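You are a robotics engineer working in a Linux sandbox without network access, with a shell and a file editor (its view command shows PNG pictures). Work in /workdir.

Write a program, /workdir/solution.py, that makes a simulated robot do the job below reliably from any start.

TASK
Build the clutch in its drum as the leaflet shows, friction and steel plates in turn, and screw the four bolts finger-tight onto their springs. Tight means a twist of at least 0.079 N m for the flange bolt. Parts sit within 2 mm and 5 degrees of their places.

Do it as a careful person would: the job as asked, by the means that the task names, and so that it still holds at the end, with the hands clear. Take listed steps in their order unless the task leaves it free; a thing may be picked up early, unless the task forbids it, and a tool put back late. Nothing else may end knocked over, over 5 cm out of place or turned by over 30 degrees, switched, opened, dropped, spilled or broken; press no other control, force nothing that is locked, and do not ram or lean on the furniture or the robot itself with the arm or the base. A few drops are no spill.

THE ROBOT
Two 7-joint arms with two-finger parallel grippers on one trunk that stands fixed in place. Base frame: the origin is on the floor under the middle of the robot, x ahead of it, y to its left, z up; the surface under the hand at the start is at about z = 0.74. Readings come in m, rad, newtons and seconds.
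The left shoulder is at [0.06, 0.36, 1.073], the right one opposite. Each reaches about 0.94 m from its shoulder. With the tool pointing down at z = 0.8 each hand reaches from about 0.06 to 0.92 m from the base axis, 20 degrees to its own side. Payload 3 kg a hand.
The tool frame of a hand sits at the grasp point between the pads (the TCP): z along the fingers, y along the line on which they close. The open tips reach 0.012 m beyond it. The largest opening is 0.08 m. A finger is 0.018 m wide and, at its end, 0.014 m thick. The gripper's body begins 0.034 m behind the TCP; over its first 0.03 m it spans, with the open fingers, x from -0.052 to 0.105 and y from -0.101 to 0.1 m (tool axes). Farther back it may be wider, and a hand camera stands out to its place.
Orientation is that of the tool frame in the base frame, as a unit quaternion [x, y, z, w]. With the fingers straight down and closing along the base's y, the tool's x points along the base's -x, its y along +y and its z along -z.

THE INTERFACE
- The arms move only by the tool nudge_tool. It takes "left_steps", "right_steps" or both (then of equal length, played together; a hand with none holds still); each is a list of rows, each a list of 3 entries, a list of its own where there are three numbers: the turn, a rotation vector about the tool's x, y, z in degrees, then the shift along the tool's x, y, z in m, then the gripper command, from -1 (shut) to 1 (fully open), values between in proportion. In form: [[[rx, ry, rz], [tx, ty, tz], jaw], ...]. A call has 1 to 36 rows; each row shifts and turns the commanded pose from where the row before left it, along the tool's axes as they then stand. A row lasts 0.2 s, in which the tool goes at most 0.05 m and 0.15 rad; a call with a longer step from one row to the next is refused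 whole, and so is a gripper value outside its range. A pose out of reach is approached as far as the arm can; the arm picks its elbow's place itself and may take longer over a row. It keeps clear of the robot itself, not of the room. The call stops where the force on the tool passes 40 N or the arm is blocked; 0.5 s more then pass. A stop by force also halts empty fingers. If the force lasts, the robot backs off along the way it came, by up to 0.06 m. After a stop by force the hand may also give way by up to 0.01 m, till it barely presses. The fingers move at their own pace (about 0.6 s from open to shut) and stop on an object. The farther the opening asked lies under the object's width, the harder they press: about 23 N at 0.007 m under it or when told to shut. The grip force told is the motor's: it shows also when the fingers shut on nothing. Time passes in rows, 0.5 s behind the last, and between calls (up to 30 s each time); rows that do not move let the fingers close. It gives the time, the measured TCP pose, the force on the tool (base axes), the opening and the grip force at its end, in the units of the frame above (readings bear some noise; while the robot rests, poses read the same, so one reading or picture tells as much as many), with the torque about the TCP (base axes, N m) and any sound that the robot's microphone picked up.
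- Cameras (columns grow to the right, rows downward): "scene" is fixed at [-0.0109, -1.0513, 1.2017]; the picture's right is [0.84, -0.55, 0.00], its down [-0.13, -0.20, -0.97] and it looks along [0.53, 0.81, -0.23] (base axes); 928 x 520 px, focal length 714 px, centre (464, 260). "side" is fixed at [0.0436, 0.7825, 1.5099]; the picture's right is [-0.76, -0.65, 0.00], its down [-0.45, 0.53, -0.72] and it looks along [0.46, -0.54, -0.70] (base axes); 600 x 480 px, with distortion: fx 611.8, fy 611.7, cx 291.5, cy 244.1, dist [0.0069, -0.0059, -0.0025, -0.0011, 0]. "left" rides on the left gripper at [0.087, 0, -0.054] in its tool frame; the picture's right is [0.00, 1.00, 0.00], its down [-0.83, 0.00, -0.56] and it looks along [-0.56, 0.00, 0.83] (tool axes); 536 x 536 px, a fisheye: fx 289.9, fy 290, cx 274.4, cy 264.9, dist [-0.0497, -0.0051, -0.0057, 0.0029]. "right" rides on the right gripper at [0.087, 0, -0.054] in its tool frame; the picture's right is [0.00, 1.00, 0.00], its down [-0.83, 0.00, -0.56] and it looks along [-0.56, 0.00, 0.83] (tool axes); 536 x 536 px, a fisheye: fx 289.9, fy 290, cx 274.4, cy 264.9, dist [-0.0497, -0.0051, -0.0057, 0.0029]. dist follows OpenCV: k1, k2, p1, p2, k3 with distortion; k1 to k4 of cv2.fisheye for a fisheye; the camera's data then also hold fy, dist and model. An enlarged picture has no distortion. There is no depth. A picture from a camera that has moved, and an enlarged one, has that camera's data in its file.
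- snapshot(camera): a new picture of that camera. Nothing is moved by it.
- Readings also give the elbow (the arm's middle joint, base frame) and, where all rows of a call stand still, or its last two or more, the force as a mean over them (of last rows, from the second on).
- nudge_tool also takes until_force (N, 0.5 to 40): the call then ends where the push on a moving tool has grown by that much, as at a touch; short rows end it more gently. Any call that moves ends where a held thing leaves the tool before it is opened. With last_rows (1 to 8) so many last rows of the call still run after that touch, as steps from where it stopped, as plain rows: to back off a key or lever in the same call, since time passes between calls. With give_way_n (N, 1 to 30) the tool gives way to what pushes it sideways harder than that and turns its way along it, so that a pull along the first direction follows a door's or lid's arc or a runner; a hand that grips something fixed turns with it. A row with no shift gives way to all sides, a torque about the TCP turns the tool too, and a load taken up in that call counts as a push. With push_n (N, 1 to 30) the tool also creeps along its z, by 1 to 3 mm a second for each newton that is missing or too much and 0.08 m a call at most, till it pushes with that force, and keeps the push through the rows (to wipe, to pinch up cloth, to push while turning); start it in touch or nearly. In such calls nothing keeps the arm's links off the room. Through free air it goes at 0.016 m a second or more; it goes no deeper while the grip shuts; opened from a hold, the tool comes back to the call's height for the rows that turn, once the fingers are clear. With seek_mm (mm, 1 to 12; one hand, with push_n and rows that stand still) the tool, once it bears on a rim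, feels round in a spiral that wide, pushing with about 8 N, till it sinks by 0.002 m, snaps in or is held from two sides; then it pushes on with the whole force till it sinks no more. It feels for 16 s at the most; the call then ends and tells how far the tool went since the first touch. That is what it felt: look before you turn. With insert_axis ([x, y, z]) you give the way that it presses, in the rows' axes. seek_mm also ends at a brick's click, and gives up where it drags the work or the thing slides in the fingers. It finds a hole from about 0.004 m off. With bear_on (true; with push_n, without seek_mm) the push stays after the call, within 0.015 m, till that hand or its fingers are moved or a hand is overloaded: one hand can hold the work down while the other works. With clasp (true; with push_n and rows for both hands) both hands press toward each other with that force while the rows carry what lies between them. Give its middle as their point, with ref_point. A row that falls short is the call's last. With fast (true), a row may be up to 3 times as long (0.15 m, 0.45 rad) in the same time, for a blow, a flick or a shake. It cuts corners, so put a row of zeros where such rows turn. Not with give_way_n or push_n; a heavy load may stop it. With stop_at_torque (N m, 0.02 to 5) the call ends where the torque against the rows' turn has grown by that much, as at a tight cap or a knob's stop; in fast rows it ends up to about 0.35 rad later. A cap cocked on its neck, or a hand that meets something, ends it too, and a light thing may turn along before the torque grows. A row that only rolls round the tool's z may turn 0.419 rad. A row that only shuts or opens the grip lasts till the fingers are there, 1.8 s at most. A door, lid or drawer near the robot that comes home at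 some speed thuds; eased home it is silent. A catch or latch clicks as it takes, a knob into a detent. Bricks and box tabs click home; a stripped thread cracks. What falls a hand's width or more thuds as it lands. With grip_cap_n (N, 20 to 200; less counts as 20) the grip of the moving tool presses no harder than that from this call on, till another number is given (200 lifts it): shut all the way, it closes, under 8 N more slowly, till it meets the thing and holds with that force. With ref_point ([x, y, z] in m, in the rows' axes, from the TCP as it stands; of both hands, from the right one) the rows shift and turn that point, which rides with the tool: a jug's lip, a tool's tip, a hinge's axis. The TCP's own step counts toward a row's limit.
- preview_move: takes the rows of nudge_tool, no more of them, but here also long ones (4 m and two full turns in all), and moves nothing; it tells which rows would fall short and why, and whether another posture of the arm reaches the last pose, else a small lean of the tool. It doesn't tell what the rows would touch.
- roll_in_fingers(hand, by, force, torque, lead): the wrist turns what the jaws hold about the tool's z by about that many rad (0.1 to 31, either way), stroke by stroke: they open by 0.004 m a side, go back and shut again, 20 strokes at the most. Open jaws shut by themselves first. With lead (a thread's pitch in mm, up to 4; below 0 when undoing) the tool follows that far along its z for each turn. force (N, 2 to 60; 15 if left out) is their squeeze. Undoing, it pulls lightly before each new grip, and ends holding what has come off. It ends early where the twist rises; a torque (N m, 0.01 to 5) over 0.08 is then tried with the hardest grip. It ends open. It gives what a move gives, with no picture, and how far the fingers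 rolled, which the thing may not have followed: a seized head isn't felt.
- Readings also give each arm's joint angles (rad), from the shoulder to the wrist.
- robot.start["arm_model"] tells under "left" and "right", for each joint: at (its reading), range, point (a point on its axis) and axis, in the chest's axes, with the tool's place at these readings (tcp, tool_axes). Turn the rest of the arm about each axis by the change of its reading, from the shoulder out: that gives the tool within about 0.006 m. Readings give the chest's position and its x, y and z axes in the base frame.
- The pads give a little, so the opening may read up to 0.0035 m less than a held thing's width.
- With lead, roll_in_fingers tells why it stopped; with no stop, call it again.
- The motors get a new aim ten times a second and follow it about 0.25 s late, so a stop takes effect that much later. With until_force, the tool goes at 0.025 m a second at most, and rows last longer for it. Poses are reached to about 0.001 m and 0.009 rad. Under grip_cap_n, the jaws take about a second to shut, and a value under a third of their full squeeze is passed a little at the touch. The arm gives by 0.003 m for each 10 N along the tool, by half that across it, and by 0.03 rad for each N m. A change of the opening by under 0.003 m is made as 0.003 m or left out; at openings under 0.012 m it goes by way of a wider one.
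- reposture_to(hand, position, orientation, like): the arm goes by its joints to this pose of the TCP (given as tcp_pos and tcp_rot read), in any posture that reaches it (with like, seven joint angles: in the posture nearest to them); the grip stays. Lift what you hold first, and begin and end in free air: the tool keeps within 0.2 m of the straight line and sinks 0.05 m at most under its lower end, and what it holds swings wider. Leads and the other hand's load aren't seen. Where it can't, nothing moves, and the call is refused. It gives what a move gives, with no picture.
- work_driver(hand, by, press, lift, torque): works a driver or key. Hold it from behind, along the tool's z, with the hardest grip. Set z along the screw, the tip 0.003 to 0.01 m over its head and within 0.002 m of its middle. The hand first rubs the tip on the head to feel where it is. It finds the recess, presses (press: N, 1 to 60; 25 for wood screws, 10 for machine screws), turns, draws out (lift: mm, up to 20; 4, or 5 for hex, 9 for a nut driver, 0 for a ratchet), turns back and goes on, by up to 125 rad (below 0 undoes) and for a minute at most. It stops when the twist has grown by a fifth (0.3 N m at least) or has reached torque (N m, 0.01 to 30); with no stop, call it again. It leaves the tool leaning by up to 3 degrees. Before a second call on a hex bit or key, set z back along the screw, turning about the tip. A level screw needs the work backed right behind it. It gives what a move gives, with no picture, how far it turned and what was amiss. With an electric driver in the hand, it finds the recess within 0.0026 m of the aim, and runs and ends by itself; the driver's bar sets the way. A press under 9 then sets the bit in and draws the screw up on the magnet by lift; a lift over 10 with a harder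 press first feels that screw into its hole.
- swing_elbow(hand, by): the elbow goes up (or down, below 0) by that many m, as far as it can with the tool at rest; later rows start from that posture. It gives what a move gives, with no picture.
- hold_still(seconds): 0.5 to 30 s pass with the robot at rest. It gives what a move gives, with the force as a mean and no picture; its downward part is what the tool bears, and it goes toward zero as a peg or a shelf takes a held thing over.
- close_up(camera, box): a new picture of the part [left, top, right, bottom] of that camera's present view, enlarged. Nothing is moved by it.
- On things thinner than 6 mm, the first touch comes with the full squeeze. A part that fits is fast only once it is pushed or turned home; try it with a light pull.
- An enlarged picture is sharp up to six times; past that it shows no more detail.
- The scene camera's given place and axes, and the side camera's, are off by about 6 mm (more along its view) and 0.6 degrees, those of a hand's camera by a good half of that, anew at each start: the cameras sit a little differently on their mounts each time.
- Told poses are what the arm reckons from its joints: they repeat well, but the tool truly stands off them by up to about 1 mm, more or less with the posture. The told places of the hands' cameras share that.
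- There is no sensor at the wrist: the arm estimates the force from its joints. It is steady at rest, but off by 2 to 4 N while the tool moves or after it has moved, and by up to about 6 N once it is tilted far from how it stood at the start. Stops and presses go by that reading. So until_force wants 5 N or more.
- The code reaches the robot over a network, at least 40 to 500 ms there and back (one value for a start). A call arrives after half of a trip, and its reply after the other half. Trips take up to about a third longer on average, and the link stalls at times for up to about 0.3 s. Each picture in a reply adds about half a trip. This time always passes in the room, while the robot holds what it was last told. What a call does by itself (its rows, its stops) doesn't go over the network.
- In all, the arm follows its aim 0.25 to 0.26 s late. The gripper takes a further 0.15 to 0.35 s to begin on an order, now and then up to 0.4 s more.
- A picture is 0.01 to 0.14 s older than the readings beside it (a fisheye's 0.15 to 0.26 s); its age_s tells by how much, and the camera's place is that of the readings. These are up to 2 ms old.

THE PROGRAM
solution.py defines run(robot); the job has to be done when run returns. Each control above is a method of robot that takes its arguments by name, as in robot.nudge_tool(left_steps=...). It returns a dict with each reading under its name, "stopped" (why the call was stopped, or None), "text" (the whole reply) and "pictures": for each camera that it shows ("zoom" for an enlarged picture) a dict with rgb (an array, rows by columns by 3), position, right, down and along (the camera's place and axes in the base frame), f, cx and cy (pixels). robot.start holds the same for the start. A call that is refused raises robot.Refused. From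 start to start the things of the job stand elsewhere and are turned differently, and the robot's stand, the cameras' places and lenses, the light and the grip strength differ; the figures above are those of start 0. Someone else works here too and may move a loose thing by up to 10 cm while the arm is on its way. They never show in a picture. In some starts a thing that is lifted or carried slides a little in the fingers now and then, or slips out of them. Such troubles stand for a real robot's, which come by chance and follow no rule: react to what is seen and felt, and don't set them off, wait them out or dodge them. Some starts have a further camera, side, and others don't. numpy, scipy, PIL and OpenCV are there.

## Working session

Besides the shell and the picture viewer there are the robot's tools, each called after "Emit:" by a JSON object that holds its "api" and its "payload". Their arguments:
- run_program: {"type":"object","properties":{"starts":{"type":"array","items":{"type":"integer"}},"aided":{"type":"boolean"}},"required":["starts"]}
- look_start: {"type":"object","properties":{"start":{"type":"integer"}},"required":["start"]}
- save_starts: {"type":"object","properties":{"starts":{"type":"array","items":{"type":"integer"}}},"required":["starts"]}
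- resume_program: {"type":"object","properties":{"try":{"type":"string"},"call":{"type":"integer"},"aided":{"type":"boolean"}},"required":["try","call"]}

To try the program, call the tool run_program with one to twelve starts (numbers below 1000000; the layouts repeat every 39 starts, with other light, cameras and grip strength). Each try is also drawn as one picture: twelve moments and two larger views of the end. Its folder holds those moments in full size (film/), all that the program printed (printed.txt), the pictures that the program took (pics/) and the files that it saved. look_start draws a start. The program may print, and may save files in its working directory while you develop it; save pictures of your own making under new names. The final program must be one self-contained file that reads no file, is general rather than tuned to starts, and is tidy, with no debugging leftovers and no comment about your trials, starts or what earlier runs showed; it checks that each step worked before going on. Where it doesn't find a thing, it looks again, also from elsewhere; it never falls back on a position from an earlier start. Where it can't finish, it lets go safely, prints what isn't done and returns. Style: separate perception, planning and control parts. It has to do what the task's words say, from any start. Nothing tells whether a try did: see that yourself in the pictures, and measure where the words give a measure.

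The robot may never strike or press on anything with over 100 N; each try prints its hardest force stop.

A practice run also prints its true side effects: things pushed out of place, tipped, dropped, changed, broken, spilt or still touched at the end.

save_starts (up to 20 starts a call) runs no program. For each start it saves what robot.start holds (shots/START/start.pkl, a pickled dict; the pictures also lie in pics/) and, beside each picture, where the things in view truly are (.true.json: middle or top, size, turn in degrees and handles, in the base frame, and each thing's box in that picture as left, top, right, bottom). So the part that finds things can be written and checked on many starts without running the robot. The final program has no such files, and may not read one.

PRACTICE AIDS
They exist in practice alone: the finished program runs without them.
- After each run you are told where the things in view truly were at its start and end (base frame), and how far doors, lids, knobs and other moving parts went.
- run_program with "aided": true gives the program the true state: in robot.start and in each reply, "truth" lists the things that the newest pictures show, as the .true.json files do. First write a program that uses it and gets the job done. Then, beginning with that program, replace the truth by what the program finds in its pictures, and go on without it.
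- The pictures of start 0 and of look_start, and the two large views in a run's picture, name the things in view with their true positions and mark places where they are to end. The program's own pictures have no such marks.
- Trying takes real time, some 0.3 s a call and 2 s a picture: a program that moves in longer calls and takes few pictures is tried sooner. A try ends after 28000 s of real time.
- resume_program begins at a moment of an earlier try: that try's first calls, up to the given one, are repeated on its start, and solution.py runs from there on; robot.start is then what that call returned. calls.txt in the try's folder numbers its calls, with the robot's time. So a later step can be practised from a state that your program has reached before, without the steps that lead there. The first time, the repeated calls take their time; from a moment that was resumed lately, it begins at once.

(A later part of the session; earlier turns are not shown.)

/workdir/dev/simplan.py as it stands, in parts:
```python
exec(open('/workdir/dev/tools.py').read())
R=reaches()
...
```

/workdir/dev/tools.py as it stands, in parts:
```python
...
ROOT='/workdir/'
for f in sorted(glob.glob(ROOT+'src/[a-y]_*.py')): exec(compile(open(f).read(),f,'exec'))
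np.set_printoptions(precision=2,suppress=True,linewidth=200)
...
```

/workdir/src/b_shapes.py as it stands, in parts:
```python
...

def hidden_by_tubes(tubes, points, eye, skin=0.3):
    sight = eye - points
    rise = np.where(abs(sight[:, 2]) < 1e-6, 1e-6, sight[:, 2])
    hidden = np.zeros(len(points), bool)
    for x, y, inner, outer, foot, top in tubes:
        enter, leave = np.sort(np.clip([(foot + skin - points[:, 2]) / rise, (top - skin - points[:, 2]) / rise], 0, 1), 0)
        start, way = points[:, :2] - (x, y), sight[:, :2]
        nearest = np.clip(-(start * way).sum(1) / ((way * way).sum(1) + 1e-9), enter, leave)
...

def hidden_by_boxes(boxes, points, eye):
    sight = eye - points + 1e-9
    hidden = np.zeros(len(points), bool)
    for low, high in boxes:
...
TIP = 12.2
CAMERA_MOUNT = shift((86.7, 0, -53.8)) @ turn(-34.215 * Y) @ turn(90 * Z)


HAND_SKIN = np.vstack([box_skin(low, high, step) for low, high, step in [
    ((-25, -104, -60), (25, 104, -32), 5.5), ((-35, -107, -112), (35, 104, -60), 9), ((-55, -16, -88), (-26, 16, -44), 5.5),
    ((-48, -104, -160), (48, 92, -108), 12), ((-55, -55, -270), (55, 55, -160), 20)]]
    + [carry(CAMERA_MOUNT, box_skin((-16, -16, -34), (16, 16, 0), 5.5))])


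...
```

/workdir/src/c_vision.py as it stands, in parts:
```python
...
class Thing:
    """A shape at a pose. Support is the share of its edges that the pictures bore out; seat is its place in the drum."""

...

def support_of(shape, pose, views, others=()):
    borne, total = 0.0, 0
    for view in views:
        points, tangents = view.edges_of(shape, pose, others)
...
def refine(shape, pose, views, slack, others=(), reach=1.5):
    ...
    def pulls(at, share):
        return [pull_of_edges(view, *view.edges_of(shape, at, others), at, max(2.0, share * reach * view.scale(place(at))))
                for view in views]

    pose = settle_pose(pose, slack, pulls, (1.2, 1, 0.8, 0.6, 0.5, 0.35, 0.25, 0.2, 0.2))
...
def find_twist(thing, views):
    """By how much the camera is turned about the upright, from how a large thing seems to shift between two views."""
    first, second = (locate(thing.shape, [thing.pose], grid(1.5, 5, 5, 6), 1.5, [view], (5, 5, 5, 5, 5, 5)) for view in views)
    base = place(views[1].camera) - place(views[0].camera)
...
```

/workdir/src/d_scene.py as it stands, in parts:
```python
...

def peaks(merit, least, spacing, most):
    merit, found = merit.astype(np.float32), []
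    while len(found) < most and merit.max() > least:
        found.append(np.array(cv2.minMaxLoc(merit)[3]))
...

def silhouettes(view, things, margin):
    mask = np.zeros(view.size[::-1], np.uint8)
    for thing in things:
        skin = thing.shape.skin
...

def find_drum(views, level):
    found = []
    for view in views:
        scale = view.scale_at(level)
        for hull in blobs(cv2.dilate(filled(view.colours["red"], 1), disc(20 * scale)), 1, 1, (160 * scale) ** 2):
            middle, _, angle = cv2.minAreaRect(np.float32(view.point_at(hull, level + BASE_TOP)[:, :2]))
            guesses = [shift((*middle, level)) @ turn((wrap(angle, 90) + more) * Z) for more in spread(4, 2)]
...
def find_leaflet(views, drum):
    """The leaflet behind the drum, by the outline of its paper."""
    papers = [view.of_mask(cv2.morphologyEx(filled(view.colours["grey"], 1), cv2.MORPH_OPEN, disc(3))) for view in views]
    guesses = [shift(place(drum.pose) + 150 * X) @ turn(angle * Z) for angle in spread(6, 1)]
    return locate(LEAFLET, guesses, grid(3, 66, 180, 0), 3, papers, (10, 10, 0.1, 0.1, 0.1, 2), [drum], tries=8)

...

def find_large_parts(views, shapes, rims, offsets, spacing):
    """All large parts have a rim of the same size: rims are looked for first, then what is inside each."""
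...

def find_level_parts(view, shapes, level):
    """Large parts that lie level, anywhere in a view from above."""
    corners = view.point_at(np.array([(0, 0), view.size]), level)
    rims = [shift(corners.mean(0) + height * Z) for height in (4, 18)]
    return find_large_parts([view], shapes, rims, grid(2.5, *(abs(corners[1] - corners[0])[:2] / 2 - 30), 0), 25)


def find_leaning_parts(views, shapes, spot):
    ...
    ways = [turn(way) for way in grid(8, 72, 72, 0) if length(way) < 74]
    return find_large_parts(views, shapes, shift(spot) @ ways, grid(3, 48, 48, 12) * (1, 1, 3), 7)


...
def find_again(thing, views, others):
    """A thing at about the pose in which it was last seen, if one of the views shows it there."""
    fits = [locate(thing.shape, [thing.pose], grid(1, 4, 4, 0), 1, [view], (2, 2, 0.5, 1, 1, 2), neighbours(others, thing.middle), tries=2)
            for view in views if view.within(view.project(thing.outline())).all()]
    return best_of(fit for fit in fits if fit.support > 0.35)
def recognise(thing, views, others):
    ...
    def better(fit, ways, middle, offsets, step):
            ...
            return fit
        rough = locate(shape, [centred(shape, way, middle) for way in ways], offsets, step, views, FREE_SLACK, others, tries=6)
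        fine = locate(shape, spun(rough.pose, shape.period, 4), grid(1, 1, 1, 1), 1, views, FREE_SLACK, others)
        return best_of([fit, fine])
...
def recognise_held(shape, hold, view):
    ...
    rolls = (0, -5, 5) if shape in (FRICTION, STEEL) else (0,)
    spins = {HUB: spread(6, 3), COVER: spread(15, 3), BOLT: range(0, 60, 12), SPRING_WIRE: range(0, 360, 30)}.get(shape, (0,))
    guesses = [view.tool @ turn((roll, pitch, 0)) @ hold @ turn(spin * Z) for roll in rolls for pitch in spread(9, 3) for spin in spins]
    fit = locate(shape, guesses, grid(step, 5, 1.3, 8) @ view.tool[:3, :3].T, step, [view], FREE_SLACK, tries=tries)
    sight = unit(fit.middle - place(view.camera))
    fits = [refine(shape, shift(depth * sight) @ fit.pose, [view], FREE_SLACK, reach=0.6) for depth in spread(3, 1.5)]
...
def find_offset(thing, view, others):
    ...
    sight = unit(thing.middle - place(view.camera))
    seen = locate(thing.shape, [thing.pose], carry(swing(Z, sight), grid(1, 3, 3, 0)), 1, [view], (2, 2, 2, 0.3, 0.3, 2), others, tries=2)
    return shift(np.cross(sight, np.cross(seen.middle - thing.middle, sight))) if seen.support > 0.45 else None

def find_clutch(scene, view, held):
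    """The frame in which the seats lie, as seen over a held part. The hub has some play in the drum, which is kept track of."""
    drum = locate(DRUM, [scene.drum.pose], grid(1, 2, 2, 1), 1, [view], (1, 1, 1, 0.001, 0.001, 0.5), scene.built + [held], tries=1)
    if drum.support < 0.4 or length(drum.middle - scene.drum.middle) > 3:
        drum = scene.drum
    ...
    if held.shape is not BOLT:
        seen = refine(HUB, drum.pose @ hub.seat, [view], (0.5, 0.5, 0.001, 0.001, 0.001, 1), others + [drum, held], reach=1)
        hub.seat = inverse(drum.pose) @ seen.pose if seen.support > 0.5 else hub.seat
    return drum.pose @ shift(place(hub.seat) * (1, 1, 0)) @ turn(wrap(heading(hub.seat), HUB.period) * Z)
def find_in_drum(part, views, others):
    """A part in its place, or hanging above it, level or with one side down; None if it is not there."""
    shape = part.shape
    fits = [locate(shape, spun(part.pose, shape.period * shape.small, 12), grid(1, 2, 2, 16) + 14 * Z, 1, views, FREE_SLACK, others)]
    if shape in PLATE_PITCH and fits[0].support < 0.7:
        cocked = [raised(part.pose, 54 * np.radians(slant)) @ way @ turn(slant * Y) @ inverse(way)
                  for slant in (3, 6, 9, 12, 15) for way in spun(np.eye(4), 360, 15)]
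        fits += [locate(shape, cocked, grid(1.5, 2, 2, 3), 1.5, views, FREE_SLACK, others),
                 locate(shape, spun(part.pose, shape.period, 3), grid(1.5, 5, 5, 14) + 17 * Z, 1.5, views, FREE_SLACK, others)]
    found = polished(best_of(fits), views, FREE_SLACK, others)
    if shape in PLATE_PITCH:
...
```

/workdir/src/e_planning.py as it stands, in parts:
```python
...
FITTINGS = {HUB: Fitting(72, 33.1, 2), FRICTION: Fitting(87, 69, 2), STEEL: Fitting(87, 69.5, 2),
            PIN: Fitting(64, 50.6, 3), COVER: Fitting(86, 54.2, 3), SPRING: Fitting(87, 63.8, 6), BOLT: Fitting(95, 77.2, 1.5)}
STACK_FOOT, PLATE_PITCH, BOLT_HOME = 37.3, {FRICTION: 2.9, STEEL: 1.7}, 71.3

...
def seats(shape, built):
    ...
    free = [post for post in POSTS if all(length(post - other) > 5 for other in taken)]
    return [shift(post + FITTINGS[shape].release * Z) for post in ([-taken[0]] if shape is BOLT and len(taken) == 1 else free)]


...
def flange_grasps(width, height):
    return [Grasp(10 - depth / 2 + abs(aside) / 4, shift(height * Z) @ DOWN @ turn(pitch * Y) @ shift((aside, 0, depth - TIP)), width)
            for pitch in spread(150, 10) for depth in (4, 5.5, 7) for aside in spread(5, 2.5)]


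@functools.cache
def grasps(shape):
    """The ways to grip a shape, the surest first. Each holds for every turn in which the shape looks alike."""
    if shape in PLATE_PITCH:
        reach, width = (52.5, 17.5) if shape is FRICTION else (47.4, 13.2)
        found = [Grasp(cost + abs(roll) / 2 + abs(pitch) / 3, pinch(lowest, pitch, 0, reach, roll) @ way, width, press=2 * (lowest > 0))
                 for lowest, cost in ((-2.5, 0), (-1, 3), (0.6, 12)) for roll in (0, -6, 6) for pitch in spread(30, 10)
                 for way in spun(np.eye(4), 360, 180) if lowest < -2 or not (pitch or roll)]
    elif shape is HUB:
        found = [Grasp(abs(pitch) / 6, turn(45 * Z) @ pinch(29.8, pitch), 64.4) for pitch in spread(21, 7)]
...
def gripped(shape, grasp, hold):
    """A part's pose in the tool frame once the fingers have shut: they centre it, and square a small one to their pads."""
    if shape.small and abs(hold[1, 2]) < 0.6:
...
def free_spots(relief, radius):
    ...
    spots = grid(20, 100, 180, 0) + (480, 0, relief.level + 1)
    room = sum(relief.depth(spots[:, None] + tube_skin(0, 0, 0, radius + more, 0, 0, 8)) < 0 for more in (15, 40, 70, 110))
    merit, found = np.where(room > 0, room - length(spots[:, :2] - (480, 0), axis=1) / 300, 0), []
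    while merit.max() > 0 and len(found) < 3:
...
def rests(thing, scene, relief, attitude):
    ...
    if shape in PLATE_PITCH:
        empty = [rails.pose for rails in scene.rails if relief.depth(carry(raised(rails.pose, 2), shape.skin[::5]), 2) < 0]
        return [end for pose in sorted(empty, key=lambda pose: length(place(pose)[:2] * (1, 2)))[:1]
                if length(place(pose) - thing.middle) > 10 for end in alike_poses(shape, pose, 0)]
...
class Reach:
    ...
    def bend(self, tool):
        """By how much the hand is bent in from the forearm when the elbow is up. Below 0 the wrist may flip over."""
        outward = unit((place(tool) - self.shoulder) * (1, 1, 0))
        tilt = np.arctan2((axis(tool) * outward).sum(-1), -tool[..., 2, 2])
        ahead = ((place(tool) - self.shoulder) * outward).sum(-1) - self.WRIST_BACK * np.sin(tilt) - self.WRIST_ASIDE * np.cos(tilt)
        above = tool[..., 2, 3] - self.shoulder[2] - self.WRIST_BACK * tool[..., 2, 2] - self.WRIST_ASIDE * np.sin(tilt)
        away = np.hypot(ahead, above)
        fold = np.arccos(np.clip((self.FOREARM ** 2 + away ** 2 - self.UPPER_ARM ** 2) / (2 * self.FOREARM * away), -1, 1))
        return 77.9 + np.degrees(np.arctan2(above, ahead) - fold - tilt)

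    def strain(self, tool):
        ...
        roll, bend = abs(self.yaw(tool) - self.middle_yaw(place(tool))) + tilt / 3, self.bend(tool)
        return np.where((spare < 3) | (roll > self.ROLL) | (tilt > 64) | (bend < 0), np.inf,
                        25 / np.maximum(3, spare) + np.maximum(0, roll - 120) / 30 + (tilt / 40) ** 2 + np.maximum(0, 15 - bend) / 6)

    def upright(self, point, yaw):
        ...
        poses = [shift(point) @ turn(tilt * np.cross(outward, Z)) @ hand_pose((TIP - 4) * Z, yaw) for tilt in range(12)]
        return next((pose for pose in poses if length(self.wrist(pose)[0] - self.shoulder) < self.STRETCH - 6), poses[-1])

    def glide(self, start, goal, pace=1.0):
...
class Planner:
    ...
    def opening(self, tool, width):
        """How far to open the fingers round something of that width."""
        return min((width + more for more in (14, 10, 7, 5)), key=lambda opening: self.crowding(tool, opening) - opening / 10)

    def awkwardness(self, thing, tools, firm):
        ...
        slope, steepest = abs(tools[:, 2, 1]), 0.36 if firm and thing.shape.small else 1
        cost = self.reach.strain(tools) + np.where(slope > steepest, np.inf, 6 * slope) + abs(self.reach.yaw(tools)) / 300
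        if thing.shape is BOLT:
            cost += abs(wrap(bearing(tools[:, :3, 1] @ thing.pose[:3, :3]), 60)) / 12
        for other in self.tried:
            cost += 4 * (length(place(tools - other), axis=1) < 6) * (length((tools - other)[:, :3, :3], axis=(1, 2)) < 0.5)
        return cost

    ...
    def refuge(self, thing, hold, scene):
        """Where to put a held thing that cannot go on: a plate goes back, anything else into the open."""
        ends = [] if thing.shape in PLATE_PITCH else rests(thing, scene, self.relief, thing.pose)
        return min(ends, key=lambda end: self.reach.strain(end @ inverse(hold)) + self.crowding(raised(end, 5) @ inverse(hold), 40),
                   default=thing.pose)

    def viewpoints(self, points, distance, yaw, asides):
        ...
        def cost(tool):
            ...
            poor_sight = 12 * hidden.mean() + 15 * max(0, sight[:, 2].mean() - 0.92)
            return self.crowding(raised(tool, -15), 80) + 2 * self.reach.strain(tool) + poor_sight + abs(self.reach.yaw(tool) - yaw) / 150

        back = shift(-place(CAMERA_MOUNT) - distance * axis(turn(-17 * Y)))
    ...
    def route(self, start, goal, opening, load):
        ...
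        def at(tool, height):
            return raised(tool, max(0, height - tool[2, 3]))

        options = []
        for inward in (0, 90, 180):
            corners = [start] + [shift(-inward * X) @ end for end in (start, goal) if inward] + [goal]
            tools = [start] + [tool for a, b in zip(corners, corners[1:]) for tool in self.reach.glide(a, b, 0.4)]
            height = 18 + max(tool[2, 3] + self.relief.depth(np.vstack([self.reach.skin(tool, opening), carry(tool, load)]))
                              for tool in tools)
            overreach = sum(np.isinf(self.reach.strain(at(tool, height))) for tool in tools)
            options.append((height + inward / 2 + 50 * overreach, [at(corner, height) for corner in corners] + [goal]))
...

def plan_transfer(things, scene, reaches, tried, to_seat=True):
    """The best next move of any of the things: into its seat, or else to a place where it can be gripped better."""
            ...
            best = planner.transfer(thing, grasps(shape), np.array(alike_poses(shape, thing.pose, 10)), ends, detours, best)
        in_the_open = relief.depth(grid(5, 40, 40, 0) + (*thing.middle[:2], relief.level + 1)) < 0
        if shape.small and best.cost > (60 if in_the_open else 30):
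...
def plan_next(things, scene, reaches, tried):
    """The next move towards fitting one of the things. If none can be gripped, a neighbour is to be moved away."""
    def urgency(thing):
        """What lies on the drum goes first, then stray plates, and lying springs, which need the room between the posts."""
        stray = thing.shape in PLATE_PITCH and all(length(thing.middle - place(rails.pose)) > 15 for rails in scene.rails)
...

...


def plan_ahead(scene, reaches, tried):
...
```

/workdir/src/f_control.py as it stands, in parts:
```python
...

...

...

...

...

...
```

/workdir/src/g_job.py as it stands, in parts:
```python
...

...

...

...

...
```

```bash
cd /workdir && cat > /tmp/e.py <<'EOF'
exec(open('/workdir/dev/ed.py').read())
B,C,D,E,F,G=['src/'+n+'.py' for n in ('b_shapes','c_vision','d_scene','e_planning','f_control','g_job')]
# shapes
sub(B,'''def hidden_by_tubes(tubes, points, eye, skin=0.3):
''','''def hidden_by_tubes(tubes, points, eye, skin=0.3):
    """Which points have a tube's wall between them and the eye."""
''')
sub(B,'''        enter, leave = np.sort(np.clip([(foot + skin - points[:, 2]) / rise, (top - skin - points[:, 2]) / rise], 0, 1), 0)
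''','''        enter, leave = np.sort([(level - points[:, 2]) / rise for level in (foot + skin, top - skin)], 0).clip(0, 1)
''')
sub(B,'''def hidden_by_boxes(boxes, points, eye):
''','''def hidden_by_boxes(boxes, points, eye):
    """Which points have a box between them and the eye."""
''')
sub(B,'''@ turn(90 * Z)


HAND_SKIN = np.vstack([box_skin(low, high, step) for low, high, step in [
    ((-25, -104, -60), (25, 104, -32), 5.5), ((-35, -107, -112), (35, 104, -60), 9), ((-55, -16, -88), (-26, 16, -44), 5.5),
    ((-48, -104, -160), (48, 92, -108), 12), ((-55, -55, -270), (55, 55, -160), 20)]]
    + [carry(CAMERA_MOUNT, box_skin((-16, -16, -34), (16, 16, 0), 5.5))])
''','''@ turn(90 * Z)
HAND_SKIN = np.vstack([
    box_skin((-25, -104, -60), (25, 104, -32), 5.5), box_skin((-35, -107, -112), (35, 104, -60), 9),
    box_skin((-55, -16, -88), (-26, 16, -44), 5.5), box_skin((-48, -104, -160), (48, 92, -108), 12),
    box_skin((-55, -55, -270), (55, 55, -160), 20), carry(CAMERA_MOUNT, box_skin((-16, -16, -34), (16, 16, 0), 5.5))])
''')
# vision
sub(C,'''    """A shape at a pose. Support is the share of its edges that the pictures bore out; seat is its place in the drum."""''',
'''    """A shape at a pose. Support is the share of its edges that pictures bore out; seat is its place in the drum."""''')
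sub(C,'''def support_of(shape, pose, views, others=()):
''','''def support_of(shape, pose, views, others=()):
    """The share of the shape's visible edges that lie on edges in the views."""
''')
sub(C,'''        return [pull_of_edges(view, *view.edges_of(shape, at, others), at, max(2.0, share * reach * view.scale(place(at))))
                for view in views]
''','''        for view in views:
            pixels = max(2.0, share * reach * view.scale(place(at)))
            yield pull_of_edges(view, *view.edges_of(shape, at, others), at, pixels)
''')
sub(C,'''    first, second = (locate(thing.shape, [thing.pose], grid(1.5, 5, 5, 6), 1.5, [view], (5, 5, 5, 5, 5, 5)) for view in views)''',
'''    first, second = (locate(thing.shape, [thing.pose], grid(1.5, 5, 5, 6), 1.5, [view], 6 * [5]) for view in views)''')
# scene
sub(D,'''def peaks(merit, least, spacing, most):
''','''def peaks(merit, least, spacing, most):
    """The pixels with the highest merits, no two of them nearer than the spacing."""
''')
sub(D,'''def silhouettes(view, things, margin):
''','''def silhouettes(view, things, margin):
    """A mask of the pixels that the things cover, leaving out their flat bases."""
''')
sub(D,'''def find_drum(views, level):
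''','''def find_drum(views, level):
    """The drum, by its red base."""
''')
sub(D,'''    papers = [view.of_mask(cv2.morphologyEx(filled(view.colours["grey"], 1), cv2.MORPH_OPEN, disc(3))) for view in views]
''','''    papers = [view.of_mask(cv2.morphologyEx(filled(view.colours["grey"], 1), cv2.MORPH_OPEN, disc(3)))
              for view in views]
''')
between(D,'def find_large_parts(','def find_level_parts(','''def find_rims(views, guesses, offsets, spacing):
    """Fits of the rim that all large parts have, among the guessed poses, each shifted by all the offsets."""
    merits = np.array([sum(view.likeness(*view.edges_of(RIM, guess), offsets, 3 * view.scale(place(guess)))
                           for view in views) for guess in guesses])
    which, merits = merits.argmax(0), merits.max(0) / len(RIM.fixed_edges) / len(views)
    slack, fits = (5, 5, 5, 2 * len(views), 2 * len(views), 1), []
    while merits.max() > 0.4 and len(fits) < 60:
        at = merits.argmax()
        merits[length(offsets - offsets[at], axis=1) < spacing] = 0
        fits.append(refine(RIM, shift(offsets[at]) @ guesses[which[at]], views, slack, reach=2))
    return sorted(fits, key=lambda fit: fit.support)


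def find_large_parts(views, shapes, rims):
    """The large parts that the best of the rims belong to, told by what is inside each."""
    found = []
    while rims and rims[-1].support > 0.25 and len(found) < 8:
        rim = rims.pop().pose
        rims = [other for other in rims if length(place(other.pose - rim)) + 54 * length(axis(other.pose - rim)) > 8]
        sight = unit(place(views[0].camera) - place(rim))
        offsets = grid(2, 2, 2, 6 * (len(views) == 1)) @ np.array([X, Y, 2.5 * sight])
        parts = []
        for shape in shapes:
            if (shape is FRICTION) == is_lined(rim, views[0]):
                guesses = spun(rim @ shift(-shape.tubes[0][5] * Z), shape.period, 4)
                parts.append(locate(shape, guesses, offsets, 2, views, FREE_SLACK, tries=3))
        found.append(best_of(parts))
    return [thing for thing in found if thing and thing.support > 0.35]


''')
sub(D,'''        found.append(best_of(parts))
    return [thing for thing in found if thing and thing.support > 0.35]''','''        if parts:
            found.append(best_of(parts))
    return [thing for thing in found if thing.support > 0.35]''')
sub(D,'''    rims = [shift(corners.mean(0) + height * Z) for height in (4, 18)]
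    return find_large_parts([view], shapes, rims, grid(2.5, *(abs(corners[1] - corners[0])[:2] / 2 - 30), 0), 25)
''','''    guesses = [shift(corners.mean(0) + height * Z) for height in (4, 18)]
    offsets = grid(2.5, *(abs(corners[1] - corners[0])[:2] / 2 - 30), 0)
    return find_large_parts([view], shapes, find_rims([view], guesses, offsets, 25))
''')
sub(D,'''    return find_large_parts(views, shapes, shift(spot) @ ways, grid(3, 48, 48, 12) * (1, 1, 3), 7)
''','''    return find_large_parts(views, shapes, find_rims(views, shift(spot) @ ways, grid(3, 48, 48, 12) * (1, 1, 3), 7))
''')
sub(D,'''    fits = [locate(thing.shape, [thing.pose], grid(1, 4, 4, 0), 1, [view], (2, 2, 0.5, 1, 1, 2), neighbours(others, thing.middle), tries=2)
''','''    others = neighbours(others, thing.middle)
    fits = [locate(thing.shape, [thing.pose], grid(1, 4, 4, 0), 1, [view], (2, 2, 0.5, 1, 1, 2), others, tries=2)
''')
sub(D,'''        rough = locate(shape, [centred(shape, way, middle) for way in ways], offsets, step, views, FREE_SLACK, others, tries=6)
''','''        guesses = [centred(shape, way, middle) for way in ways]
        rough = locate(shape, guesses, offsets, step, views, FREE_SLACK, others, tries=6)
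''')
sub(D,'''    spins = {HUB: spread(6, 3), COVER: spread(15, 3), BOLT: range(0, 60, 12), SPRING_WIRE: range(0, 360, 30)}.get(shape, (0,))
    guesses = [view.tool @ turn((roll, pitch, 0)) @ hold @ turn(spin * Z) for roll in rolls for pitch in spread(9, 3) for spin in spins]
''','''    spins = {HUB: spread(6, 3), COVER: spread(15, 3), BOLT: range(0, 60, 12), SPRING_WIRE: range(0, 360, 30)}
    guesses = [view.tool @ turn((roll, pitch, 0)) @ hold @ turn(spin * Z)
               for roll, pitch, spin in itertools.product(rolls, spread(9, 3), spins.get(shape, (0,)))]
''')
sub(D,'''    seen = locate(thing.shape, [thing.pose], carry(swing(Z, sight), grid(1, 3, 3, 0)), 1, [view], (2, 2, 2, 0.3, 0.3, 2), others, tries=2)
''','''    across = carry(swing(Z, sight), grid(1, 3, 3, 0))
    seen = locate(thing.shape, [thing.pose], across, 1, [view], (2, 2, 2, 0.3, 0.3, 2), others, tries=2)
''')
sub(D,'''    """The frame in which the seats lie, as seen over a held part. The hub has some play in the drum, which is kept track of."""
    drum = locate(DRUM, [scene.drum.pose], grid(1, 2, 2, 1), 1, [view], (1, 1, 1, 0.001, 0.001, 0.5), scene.built + [held], tries=1)
''','''    """The frame in which the seats lie, as seen over a held part. Keeps track of the hub's play in the drum."""
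    slack = (1, 1, 1, 0.001, 0.001, 0.5)
    drum = locate(DRUM, [scene.drum.pose], grid(1, 2, 2, 1), 1, [view], slack, scene.built + [held], tries=1)
''')
sub(D,'''        seen = refine(HUB, drum.pose @ hub.seat, [view], (0.5, 0.5, 0.001, 0.001, 0.001, 1), others + [drum, held], reach=1)
''','''        play = (0.5, 0.5, 0.001, 0.001, 0.001, 1)
        seen = refine(HUB, drum.pose @ hub.seat, [view], play, others + [drum, held], reach=1)
''')
sub(D,'''    shape = part.shape
    fits = [locate(shape, spun(part.pose, shape.period * shape.small, 12), grid(1, 2, 2, 16) + 14 * Z, 1, views, FREE_SLACK, others)]
''','''    def fit(guesses, offsets, step):
        return locate(shape, guesses, offsets, step, views, FREE_SLACK, others)

    shape = part.shape
    fits = [fit(spun(part.pose, shape.period * shape.small, 12), grid(1, 2, 2, 16) + 14 * Z, 1)]
''')
sub(D,'''        fits += [locate(shape, cocked, grid(1.5, 2, 2, 3), 1.5, views, FREE_SLACK, others),
                 locate(shape, spun(part.pose, shape.period, 3), grid(1.5, 5, 5, 14) + 17 * Z, 1.5, views, FREE_SLACK, others)]
''','''        fits += [fit(cocked, grid(1.5, 2, 2, 3), 1.5),
                 fit(spun(part.pose, shape.period, 3), grid(1.5, 5, 5, 14) + 17 * Z, 1.5)]
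''')
# planning
sub(E,'''            PIN: Fitting(64, 50.6, 3), COVER: Fitting(86, 54.2, 3), SPRING: Fitting(87, 63.8, 6), BOLT: Fitting(95, 77.2, 1.5)}''',
'''            PIN: Fitting(64, 50.6, 3), COVER: Fitting(86, 54.2, 3), SPRING: Fitting(87, 63.8, 6),
            BOLT: Fitting(95, 77.2, 1.5)}''')
sub(E,'''    return [shift(post + FITTINGS[shape].release * Z) for post in ([-taken[0]] if shape is BOLT and len(taken) == 1 else free)]
''','''    if shape is BOLT and len(taken) == 1:
        free = [-taken[0]]
    return [shift(post + FITTINGS[shape].release * Z) for post in free]
''')
sub(E,'''    return [Grasp(10 - depth / 2 + abs(aside) / 4, shift(height * Z) @ DOWN @ turn(pitch * Y) @ shift((aside, 0, depth - TIP)), width)
''','''    """Grips on the edge of a small part's flange."""
    flange = shift(height * Z) @ DOWN
    return [Grasp(10 - depth / 2 + abs(aside) / 4, flange @ turn(pitch * Y) @ shift((aside, 0, depth - TIP)), width)
''')
sub(E,'''        reach, width = (52.5, 17.5) if shape is FRICTION else (47.4, 13.2)
        found = [Grasp(cost + abs(roll) / 2 + abs(pitch) / 3, pinch(lowest, pitch, 0, reach, roll) @ way, width, press=2 * (lowest > 0))
                 for lowest, cost in ((-2.5, 0), (-1, 3), (0.6, 12)) for roll in (0, -6, 6) for pitch in spread(30, 10)
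                 for way in spun(np.eye(4), 360, 180) if lowest < -2 or not (pitch or roll)]
''','''        found = ring_grasps(17.5, 52.5) if shape is FRICTION else ring_grasps(13.2, 47.4)
''')
sub(E,'''@functools.cache
def grasps(shape):''','''def ring_grasps(width, radius):
    """Grips across a plate's ring at a tab or tooth. The last resort presses the tips on the table beside it."""
    found = []
    for lowest, cost in ((-2.5, 0), (-1, 3), (0.6, 12)):
        for roll, pitch in itertools.product((0, -6, 6), spread(30, 10)) if lowest < -2 else [(0, 0)]:
            found += [Grasp(cost + abs(roll) / 2 + abs(pitch) / 3, tool, width, press=2 * (lowest > 0))
                      for tool in spun(pinch(lowest, pitch, 0, radius, roll), 360, 180)]
    return found


@functools.cache
def grasps(shape):''')
sub(E,'''    """A part's pose in the tool frame once the fingers have shut: they centre it, and square a small one to their pads."""''',
'''    """A part's pose in the tool frame once the fingers have centred it, and squared a small one to their pads."""''')
sub(E,'''    room = sum(relief.depth(spots[:, None] + tube_skin(0, 0, 0, radius + more, 0, 0, 8)) < 0 for more in (15, 40, 70, 110))
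''','''    discs = [tube_skin(0, 0, 0, radius + more, 0, 0, 8) for more in (15, 40, 70, 110)]
    room = sum(relief.depth(spots[:, None] + points) < 0 for points in discs)
''')
sub(E,'''        empty = [rails.pose for rails in scene.rails if relief.depth(carry(raised(rails.pose, 2), shape.skin[::5]), 2) < 0]
''','''        empty = [rails.pose for rails in scene.rails if relief.depth(carry(rails.pose, shape.skin[::5]), 2) < 2]
''')
sub(E,'''        outward = unit((place(tool) - self.shoulder) * (1, 1, 0))
        tilt = np.arctan2((axis(tool) * outward).sum(-1), -tool[..., 2, 2])
        ahead = ((place(tool) - self.shoulder) * outward).sum(-1) - self.WRIST_BACK * np.sin(tilt) - self.WRIST_ASIDE * np.cos(tilt)
        above = tool[..., 2, 3] - self.shoulder[2] - self.WRIST_BACK * tool[..., 2, 2] - self.WRIST_ASIDE * np.sin(tilt)
        away = np.hypot(ahead, above)
        fold = np.arccos(np.clip((self.FOREARM ** 2 + away ** 2 - self.UPPER_ARM ** 2) / (2 * self.FOREARM * away), -1, 1))
        return 77.9 + np.degrees(np.arctan2(above, ahead) - fold - tilt)
''','''        to_tool = place(tool) - self.shoulder
        outward = unit(to_tool * (1, 1, 0))
        tilt = np.arctan2((axis(tool) * outward).sum(-1), -tool[..., 2, 2])
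        ahead = (to_tool * outward).sum(-1) - self.WRIST_BACK * np.sin(tilt) - self.WRIST_ASIDE * np.cos(tilt)
        above = to_tool[..., 2] - self.WRIST_BACK * tool[..., 2, 2] - self.WRIST_ASIDE * np.sin(tilt)
        away = np.hypot(ahead, above)
        cosine = (self.FOREARM ** 2 + away ** 2 - self.UPPER_ARM ** 2) / (2 * self.FOREARM * away)
        return 77.9 + np.degrees(np.arctan2(above, ahead) - np.arccos(np.clip(cosine, -1, 1)) - tilt)
''')
sub(E,'''        return np.where((spare < 3) | (roll > self.ROLL) | (tilt > 64) | (bend < 0), np.inf,
                        25 / np.maximum(3, spare) + np.maximum(0, roll - 120) / 30 + (tilt / 40) ** 2 + np.maximum(0, 15 - bend) / 6)
''','''        near_limits = 25 / np.maximum(3, spare) + np.maximum(0, roll - 120) / 30 + np.maximum(0, 15 - bend) / 6
        beyond_limits = (spare < 3) | (roll > self.ROLL) | (tilt > 64) | (bend < 0)
        return np.where(beyond_limits, np.inf, near_limits + (tilt / 40) ** 2)
''')
sub(E,'''        return next((pose for pose in poses if length(self.wrist(pose)[0] - self.shoulder) < self.STRETCH - 6), poses[-1])
''','''        within_reach = (pose for pose in poses if length(self.wrist(pose)[0] - self.shoulder) < self.STRETCH - 6)
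        return next(within_reach, poses[-1])
''')
sub(E,'''        return min((width + more for more in (14, 10, 7, 5)), key=lambda opening: self.crowding(tool, opening) - opening / 10)
''','''        openings = [width + more for more in (14, 10, 7, 5)]
        return min(openings, key=lambda opening: self.crowding(tool, opening) - opening / 10)
''')
sub(E,'''        cost = self.reach.strain(tools) + np.where(slope > steepest, np.inf, 6 * slope) + abs(self.reach.yaw(tools)) / 300
''','''        cost = self.reach.strain(tools) + abs(self.reach.yaw(tools)) / 300
        cost += np.where(slope > steepest, np.inf, 6 * slope)
''')
sub(E,'''            cost += 4 * (length(place(tools - other), axis=1) < 6) * (length((tools - other)[:, :3, :3], axis=(1, 2)) < 0.5)
''','''            apart = tools - other
            cost += 4 * (length(place(apart), axis=1) < 6) * (length(apart[:, :3, :3], axis=(1, 2)) < 0.5)
''')
sub(E,'''        ends = [] if thing.shape in PLATE_PITCH else rests(thing, scene, self.relief, thing.pose)
        return min(ends, key=lambda end: self.reach.strain(end @ inverse(hold)) + self.crowding(raised(end, 5) @ inverse(hold), 40),
                   default=thing.pose)
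''','''        def cost(end):
            tool = end @ inverse(hold)
            return self.reach.strain(tool) + self.crowding(raised(tool, 5), 40)

        ends = [] if thing.shape in PLATE_PITCH else rests(thing, scene, self.relief, thing.pose)
        return min(ends, key=cost, default=thing.pose)
''')
sub(E,'''            return self.crowding(raised(tool, -15), 80) + 2 * self.reach.strain(tool) + poor_sight + abs(self.reach.yaw(tool) - yaw) / 150
''','''            effort = 2 * self.reach.strain(tool) + abs(self.reach.yaw(tool) - yaw) / 150
            return self.crowding(raised(tool, -15), 80) + effort + poor_sight
''')
sub(E,'''            return raised(tool, max(0, height - tool[2, 3]))

''','''            return raised(tool, max(0, height - tool[2, 3]))

        def clear_height(tool):
            return tool[2, 3] + self.relief.depth(np.vstack([self.reach.skin(tool, opening), carry(tool, load)]))

''')
sub(E,'''            height = 18 + max(tool[2, 3] + self.relief.depth(np.vstack([self.reach.skin(tool, opening), carry(tool, load)]))
                              for tool in tools)
''','''            height = 18 + max(map(clear_height, tools))
''')
between(E,'def plan_transfer(','        in_the_open =','''def destinations(thing, scene, relief, to_seat):
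    """The poses that a thing may be taken to, and how much work each leaves to be done."""
    shape, aims = thing.shape, []
    for seat in seats(shape, scene.built) if to_seat else ():
        aims += [(end, 0) for end in alike_poses(shape, scene.drum.pose @ seat, 15)]
    aims += [(end, 7) for end in rests(thing, scene, relief, np.eye(4))]
    aims += [(end, slant / 3 - 2 * end[0, 2]) for slant in shape.resting_leans if slant < lean(thing.pose) + 30
             for attitude in spun(turn(slant * Y), 360, 180) for end in rests(thing, scene, relief, attitude)]
    return np.array([end for end, _ in aims]), np.array([detour for _, detour in aims])


def plan_transfer(things, scene, reaches, tried, to_seat=True):
    """The best next move of any of the things: into its seat, or else to a place where it can be gripped better."""
    best = Transfer(np.inf)
    for thing in things:
        shape, relief = thing.shape, scene.relief(thing)
        starts = np.array(alike_poses(shape, thing.pose, 10))
        ends, detours = destinations(thing, scene, relief, to_seat)
        planners = [Planner(reach, relief, tried) for reach in reaches]
        for planner in planners:
            best = planner.transfer(thing, grasps(shape), starts, ends, detours, best)
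''')
between(E,'    def urgency(thing):','    clearings =','''    def urgency(thing):
        """First what lies on the drum; then stray plates, and lying springs, which need the room between the posts."""
        on_rails = any(length(thing.middle - place(rails.pose)) <= 15 for rails in scene.rails)
        awkward = not on_rails if thing.shape in PLATE_PITCH else thing.shape is SPRING and lean(thing.pose) > 45
        return 2 * scene.on_drum(thing.middle, thing.shape.radius) + awkward

    def rank(thing):
        return -urgency(thing), lean(thing.pose) > 10, length(thing.middle - reaches[0].shoulder)

    def distance(other):
        return min(length(other.middle - thing.middle) - thing.shape.radius for thing in things) - other.shape.radius

    groups = itertools.groupby(sorted(things, key=rank), urgency)
    plans = (plan_transfer(list(group), scene, reaches, tried) for _, group in groups)
''')
sub(E,'''                 for other in sorted(distances, key=distances.get) if distances[other] < 60)''',
'''                 for other in sorted(scene.loose, key=distance) if other not in things and distance(other) < 60)''')
# control
sub(F,'''class Arm:
''','''class Arm:
    """One arm with its gripper and its camera."""

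''')
sub(F,'''    def move(self, *goals, pace=1.0):
''','''    def move(self, *goals, pace=1.0):
        """Goes straight from goal to goal through free air, and checks that it arrived."""
''')
sub(F,'''        position, orientation, joints = (list(self.robot.start[f"{self.side}_{name}"]) for name in ("tcp_pos", "tcp_rot", "joint angles"))
        self.cramped = False
        self.reading = self.call("reposture_to", hand=self.side, position=position, orientation=orientation, like=joints)
''','''        readings = {"position": "tcp_pos", "orientation": "tcp_rot", "like": "joint angles"}
        posture = {argument: list(self.robot.start[f"{self.side}_{name}"]) for argument, name in readings.items()}
        self.cramped = False
        self.reading = self.call("reposture_to", hand=self.side, **posture)
''')
sub(F,'''        return self.reading.get("fingers rolled", 0) / (2 * np.pi), float(slip[1]) if slip else torque * ("torque asked" in stop)
''','''        twist = float(slip[1]) if slip else torque * ("torque asked" in stop)
        return self.reading.get("fingers rolled", 0) / (2 * np.pi), twist
''')
sub(F,'''    def calibrate(self):
''','''    def calibrate(self):
        """Finds how the camera sits on the hand, by looking at the fingers."""
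''')
sub(F,'''        self.mount, support = find_mount(views)
        return support
''','''        mount, support = find_mount(views)
        if support < 0.4:
            raise Setback(f"the {self.side} camera does not show its fingers")
        self.mount = mount
''')
# job
sub(G,'''            tiles += [arm.look(grid(1, 1, 1, 0) * (120, 132, 0) + (x, middle + y, level)) for x in rows for y in (-127, 127)]
''','''            tiles += [arm.look(patch + (x, middle + y, level)) for x in rows for y in (-127, 127)]
''')
sub(G,'''        eye = np.array([600, middle + aside, level + 390])
''','''        eye, patch = np.array([600, middle + aside, level + 390]), grid(1, 1, 1, 0) * (120, 132, 0)
''')
sub(G,'''        """Views of a thing by that arm, or by the other if it sees far better. A small thing is seen from two places."""''',
'''        """Views of a thing by that arm, or by the other if it sees far better. Small things get two views."""''')
sub(G,'''        options = [(*Planner(one.reach, relief).viewpoints(points, distance, yaw, asides), one) for one in self.hands.arms]
''','''        options = [(*Planner(one.reach, relief).viewpoints(points, distance, yaw, asides), one)
                   for one in self.hands.arms]
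''')
between(G,'    def search(self, aside, remembered):','    def take_stock(','''    def search(self, aside, remembered):
        """Looks over the whole table once, with the cameras that far aside, and enters what is new."""
        scene, (left, right) = self.scene, self.hands.arms
        views = [self.overhead_view(left, 520, aside), self.overhead_view(right, -220, aside)]
        self.hands.park(right)
        views.append(self.overhead_view(left, 150, aside))
        if not scene.drum:
            drum = find_drum(views, scene.level)
            if not drum or drum.support < 0.45:
                return
            scene.drum, scene.leaflet = drum, find_leaflet(views, drum)
        self.untwist(left, scene.drum)
        round_drum = self.close_views(scene.drum, 10, yaw=aside, pair=True)
        if not scene.built:
            scene.drum = locate(DRUM, [scene.drum.pose], grid(1, 4, 4, 6), 1, round_drum, (5, 5, 5, 0.001, 0.001, 2))
            scene.level = scene.drum.pose[2, 3] - 0.4
        if not scene.boards:
            scene.boards, scene.pegboards = find_boards(views, scene.level)
        self.take_stock(filter(None, (find_again(thing, views + round_drum, scene.things()) for thing in remembered)))
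        self.search_large_parts(views, round_drum, aside)
        plates = [thing for thing in scene.loose if thing.shape in PLATE_PITCH]
        if plates:
            self.search_rails(views, plates)
            self.untwist(right, min(plates, key=lambda thing: length(thing.middle - right.reach.shoulder)))
        self.search_small_parts(views + round_drum)

    def search_large_parts(self, views, round_drum, yaw):
        """Looks for the missing large parts: first for level ones, then from close by for ones that lean."""
        scene = self.scene
        if shapes := scene.lacks(small=False):
            self.take_stock([thing for view in views for thing in find_level_parts(view, shapes, scene.level)])
        if shapes := scene.lacks(small=False):
            spots = [spot for view in views for spot in find_strays(view, scene.level, scene.things())]
            sights = [(self.close_views(Thing(RIM, shift(spot)), 55, yaw=yaw, pair=True), spot) for spot in spots]
            sights.append((round_drum, carry(scene.drum.pose, 80 * Z)))
            self.take_stock([thing for pair, spot in sights for thing in find_leaning_parts(pair, shapes, spot)])

    def search_rails(self, views, plates):
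        """Looks for rails under each plate that is not on known ones."""
        scene, found = self.scene, []
        for plate in plates:
            if all(length(plate.middle - place(rails.pose)) > 60 for rails in scene.rails):
                view = min(views, key=lambda view: abs(view.camera[1, 3] - plate.pose[1, 3]))
                found.append(find_rails([view], place(plate.pose), scene.level, neighbours(plates, plate.middle)))
        scene.rails += [rails for rails in found if rails.support > 0.4]

    def search_small_parts(self, views):
        if shapes := self.scene.lacks(small=True):
            ground, known = self.scene.relief(), self.scene.things()
            self.take_stock([thing for view in views for thing in find_small_parts(view, shapes, ground, known)])

''')
between(G,'        def crowded(thing, room):','        def is_new(thing):','''        def crowded(thing, room):
            """Whether another part is that near: a small one as seen from above, or a large one of the same shape."""
            small = thing.shape.small
            return any(length((thing.middle - other.middle) * (1, 1, not small)) < room
                       for other in self.scene.loose + self.scene.built
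                       if other is not thing and (other.shape is thing.shape or small and other.shape.small))

''')
sub(G,'''            return thing.support < (0.62 if thing.shape.small else 0.5) or lean(thing.pose) > 10 or crowded(thing, thing.shape.radius + 18)
''','''            faint = thing.support < (0.62 if thing.shape.small else 0.5)
            return faint or lean(thing.pose) > 10 or crowded(thing, thing.shape.radius + 18)
''')
sub(G,'''            hover, end = (load.tool_for(clutch @ at_height(seat, height)) for height in (fitting.hover, fitting.release))
''','''            hover = load.tool_for(clutch @ at_height(seat, fitting.hover))
            end = load.tool_for(clutch @ at_height(seat, fitting.release))
''')
sub(G,'''        arm.follow([arm.pose @ shift(polar(1.5, 45 * k)) @ turn((3 * np.sin(k / 2) - twist * min(1, k / 8)) * Z) for k in range(25)])
''','''        arm.follow([arm.pose @ shift(polar(1.5, 45 * k)) @ turn((3 * np.sin(k / 2) - twist * min(1, k / 8)) * Z)
                    for k in range(25)])
''')
sub(G,'''            self.set_down(self.hands.planner(load.arm).refuge(Thing(load.shape, load.origin), load.hold, self.scene), firm=False)
''','''            refuge = self.hands.planner(load.arm).refuge(Thing(load.shape, load.origin), load.hold, self.scene)
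            self.set_down(refuge, firm=False)
''')
sub(G,'''class Job:
''','''class Job:
    """Fits one part after the other, and after a setback looks again and goes on from what it finds."""

''')
sub(G,'''        move = plan_transfer([thing], self.scene, self.hands.reaches, self.tried_grips, thing.shape is self.scene.next_shape())
''','''        is_due = thing.shape is self.scene.next_shape()
        move = plan_transfer([thing], self.scene, self.hands.reaches, self.tried_grips, to_seat=is_due)
''')
sub(G,'''                scene.loose, self.pending = [thing for thing in scene.loose if length((thing.middle - part.middle)[:2]) > 10], None
''','''                scene.loose = [thing for thing in scene.loose if length((thing.middle - part.middle)[:2]) > 10]
                self.pending = None
''')
sub(G,'''    def next_step(self):
''','''    def next_step(self):
        """Gets one more part into the clutch, clearing up after the last setback first."""
''')
EOF
python /tmp/e.py && ./build.sh && python dev/lint.py && awk 'length>120{print FILENAME":"FNR": "$0}' src/*.py
```

```text
1984 solution.py
unused global run
long lines Counter()
no docstring: ['run', '__init__', 'edges', 'edges', '__init__', 'colours', 'fit', 'better', '__init__', '__init__', 'cost']
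```

```bash
cd /workdir && (python dev/simplan.py 029_start155 029_start95 029_start60 029_start155:570 > /tmp/new.txt &  mkdir -p /tmp/old/dev && rm -rf /tmp/old/src && cp -r /tmp/src_pre_tidy /tmp/old/src && sed "s#ROOT+'src/#'/tmp/old/src/#" dev/tools.py > /tmp/old/dev/tools.py && sed "s#/workdir/dev/tools.py#/tmp/old/dev/tools.py#" dev/simplan.py > /tmp/old/dev/simplan.py && python /tmp/old/dev/simplan.py 029_start155 029_start95 029_start60 029_start155:570 > /tmp/old.txt; wait); cat /tmp/old.txt; echo; cat /tmp/new.txt
```

```text
029_start155 | 15s | spr(802,99,L89) l c39.3 g25.6 w29 -30/10->30/10 rest89 6s | spr(400,20,L89) l c11.0 g6.2 w16 -32/44->-90/45 seat 2s | 34s
029_start95 | 41s | NONE 0s | friction plate
029_start60 | 4s | bol(780,289,L68) l c18.2 g7.1 w19 -77/8->-90/60 seat 2s | 22s
029_start155:570 | 0s | spr(807,101,L94) l c41.0 g25.9 w28 -30/15->30/15 rest94 5s | spr(400,20,L94) l c13.7 g8.8 w16 -13/49->-90/45 seat 2s | 10s

029_start155 | 16s | spr(802,99,L89) l c39.3 g25.6 w29 -30/10->30/10 rest89 6s | spr(400,20,L89) l c11.0 g6.2 w16 -32/44->-90/45 seat 1s | 33s
029_start95 | 42s | NONE 0s | friction plate
029_start60 | 4s | bol(780,289,L68) l c18.2 g7.1 w19 -77/8->-90/60 seat 1s | 21s
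029_start155:570 | 0s | spr(807,101,L94) l c41.0 g25.9 w28 -30/15->30/15 rest94 5s | spr(400,20,L94) l c13.7 g8.8 w16 -13/49->-90/45 seat 2s | 10s
```

```bash
cd /workdir && ./build.sh dev/debug.py && rm -rf /tmp/src030 && cp -r src /tmp/src030 && df -h /workdir | tail -1
```

```text
2071 solution.py
/dev/vda        252G   12G   70G  15% /
```

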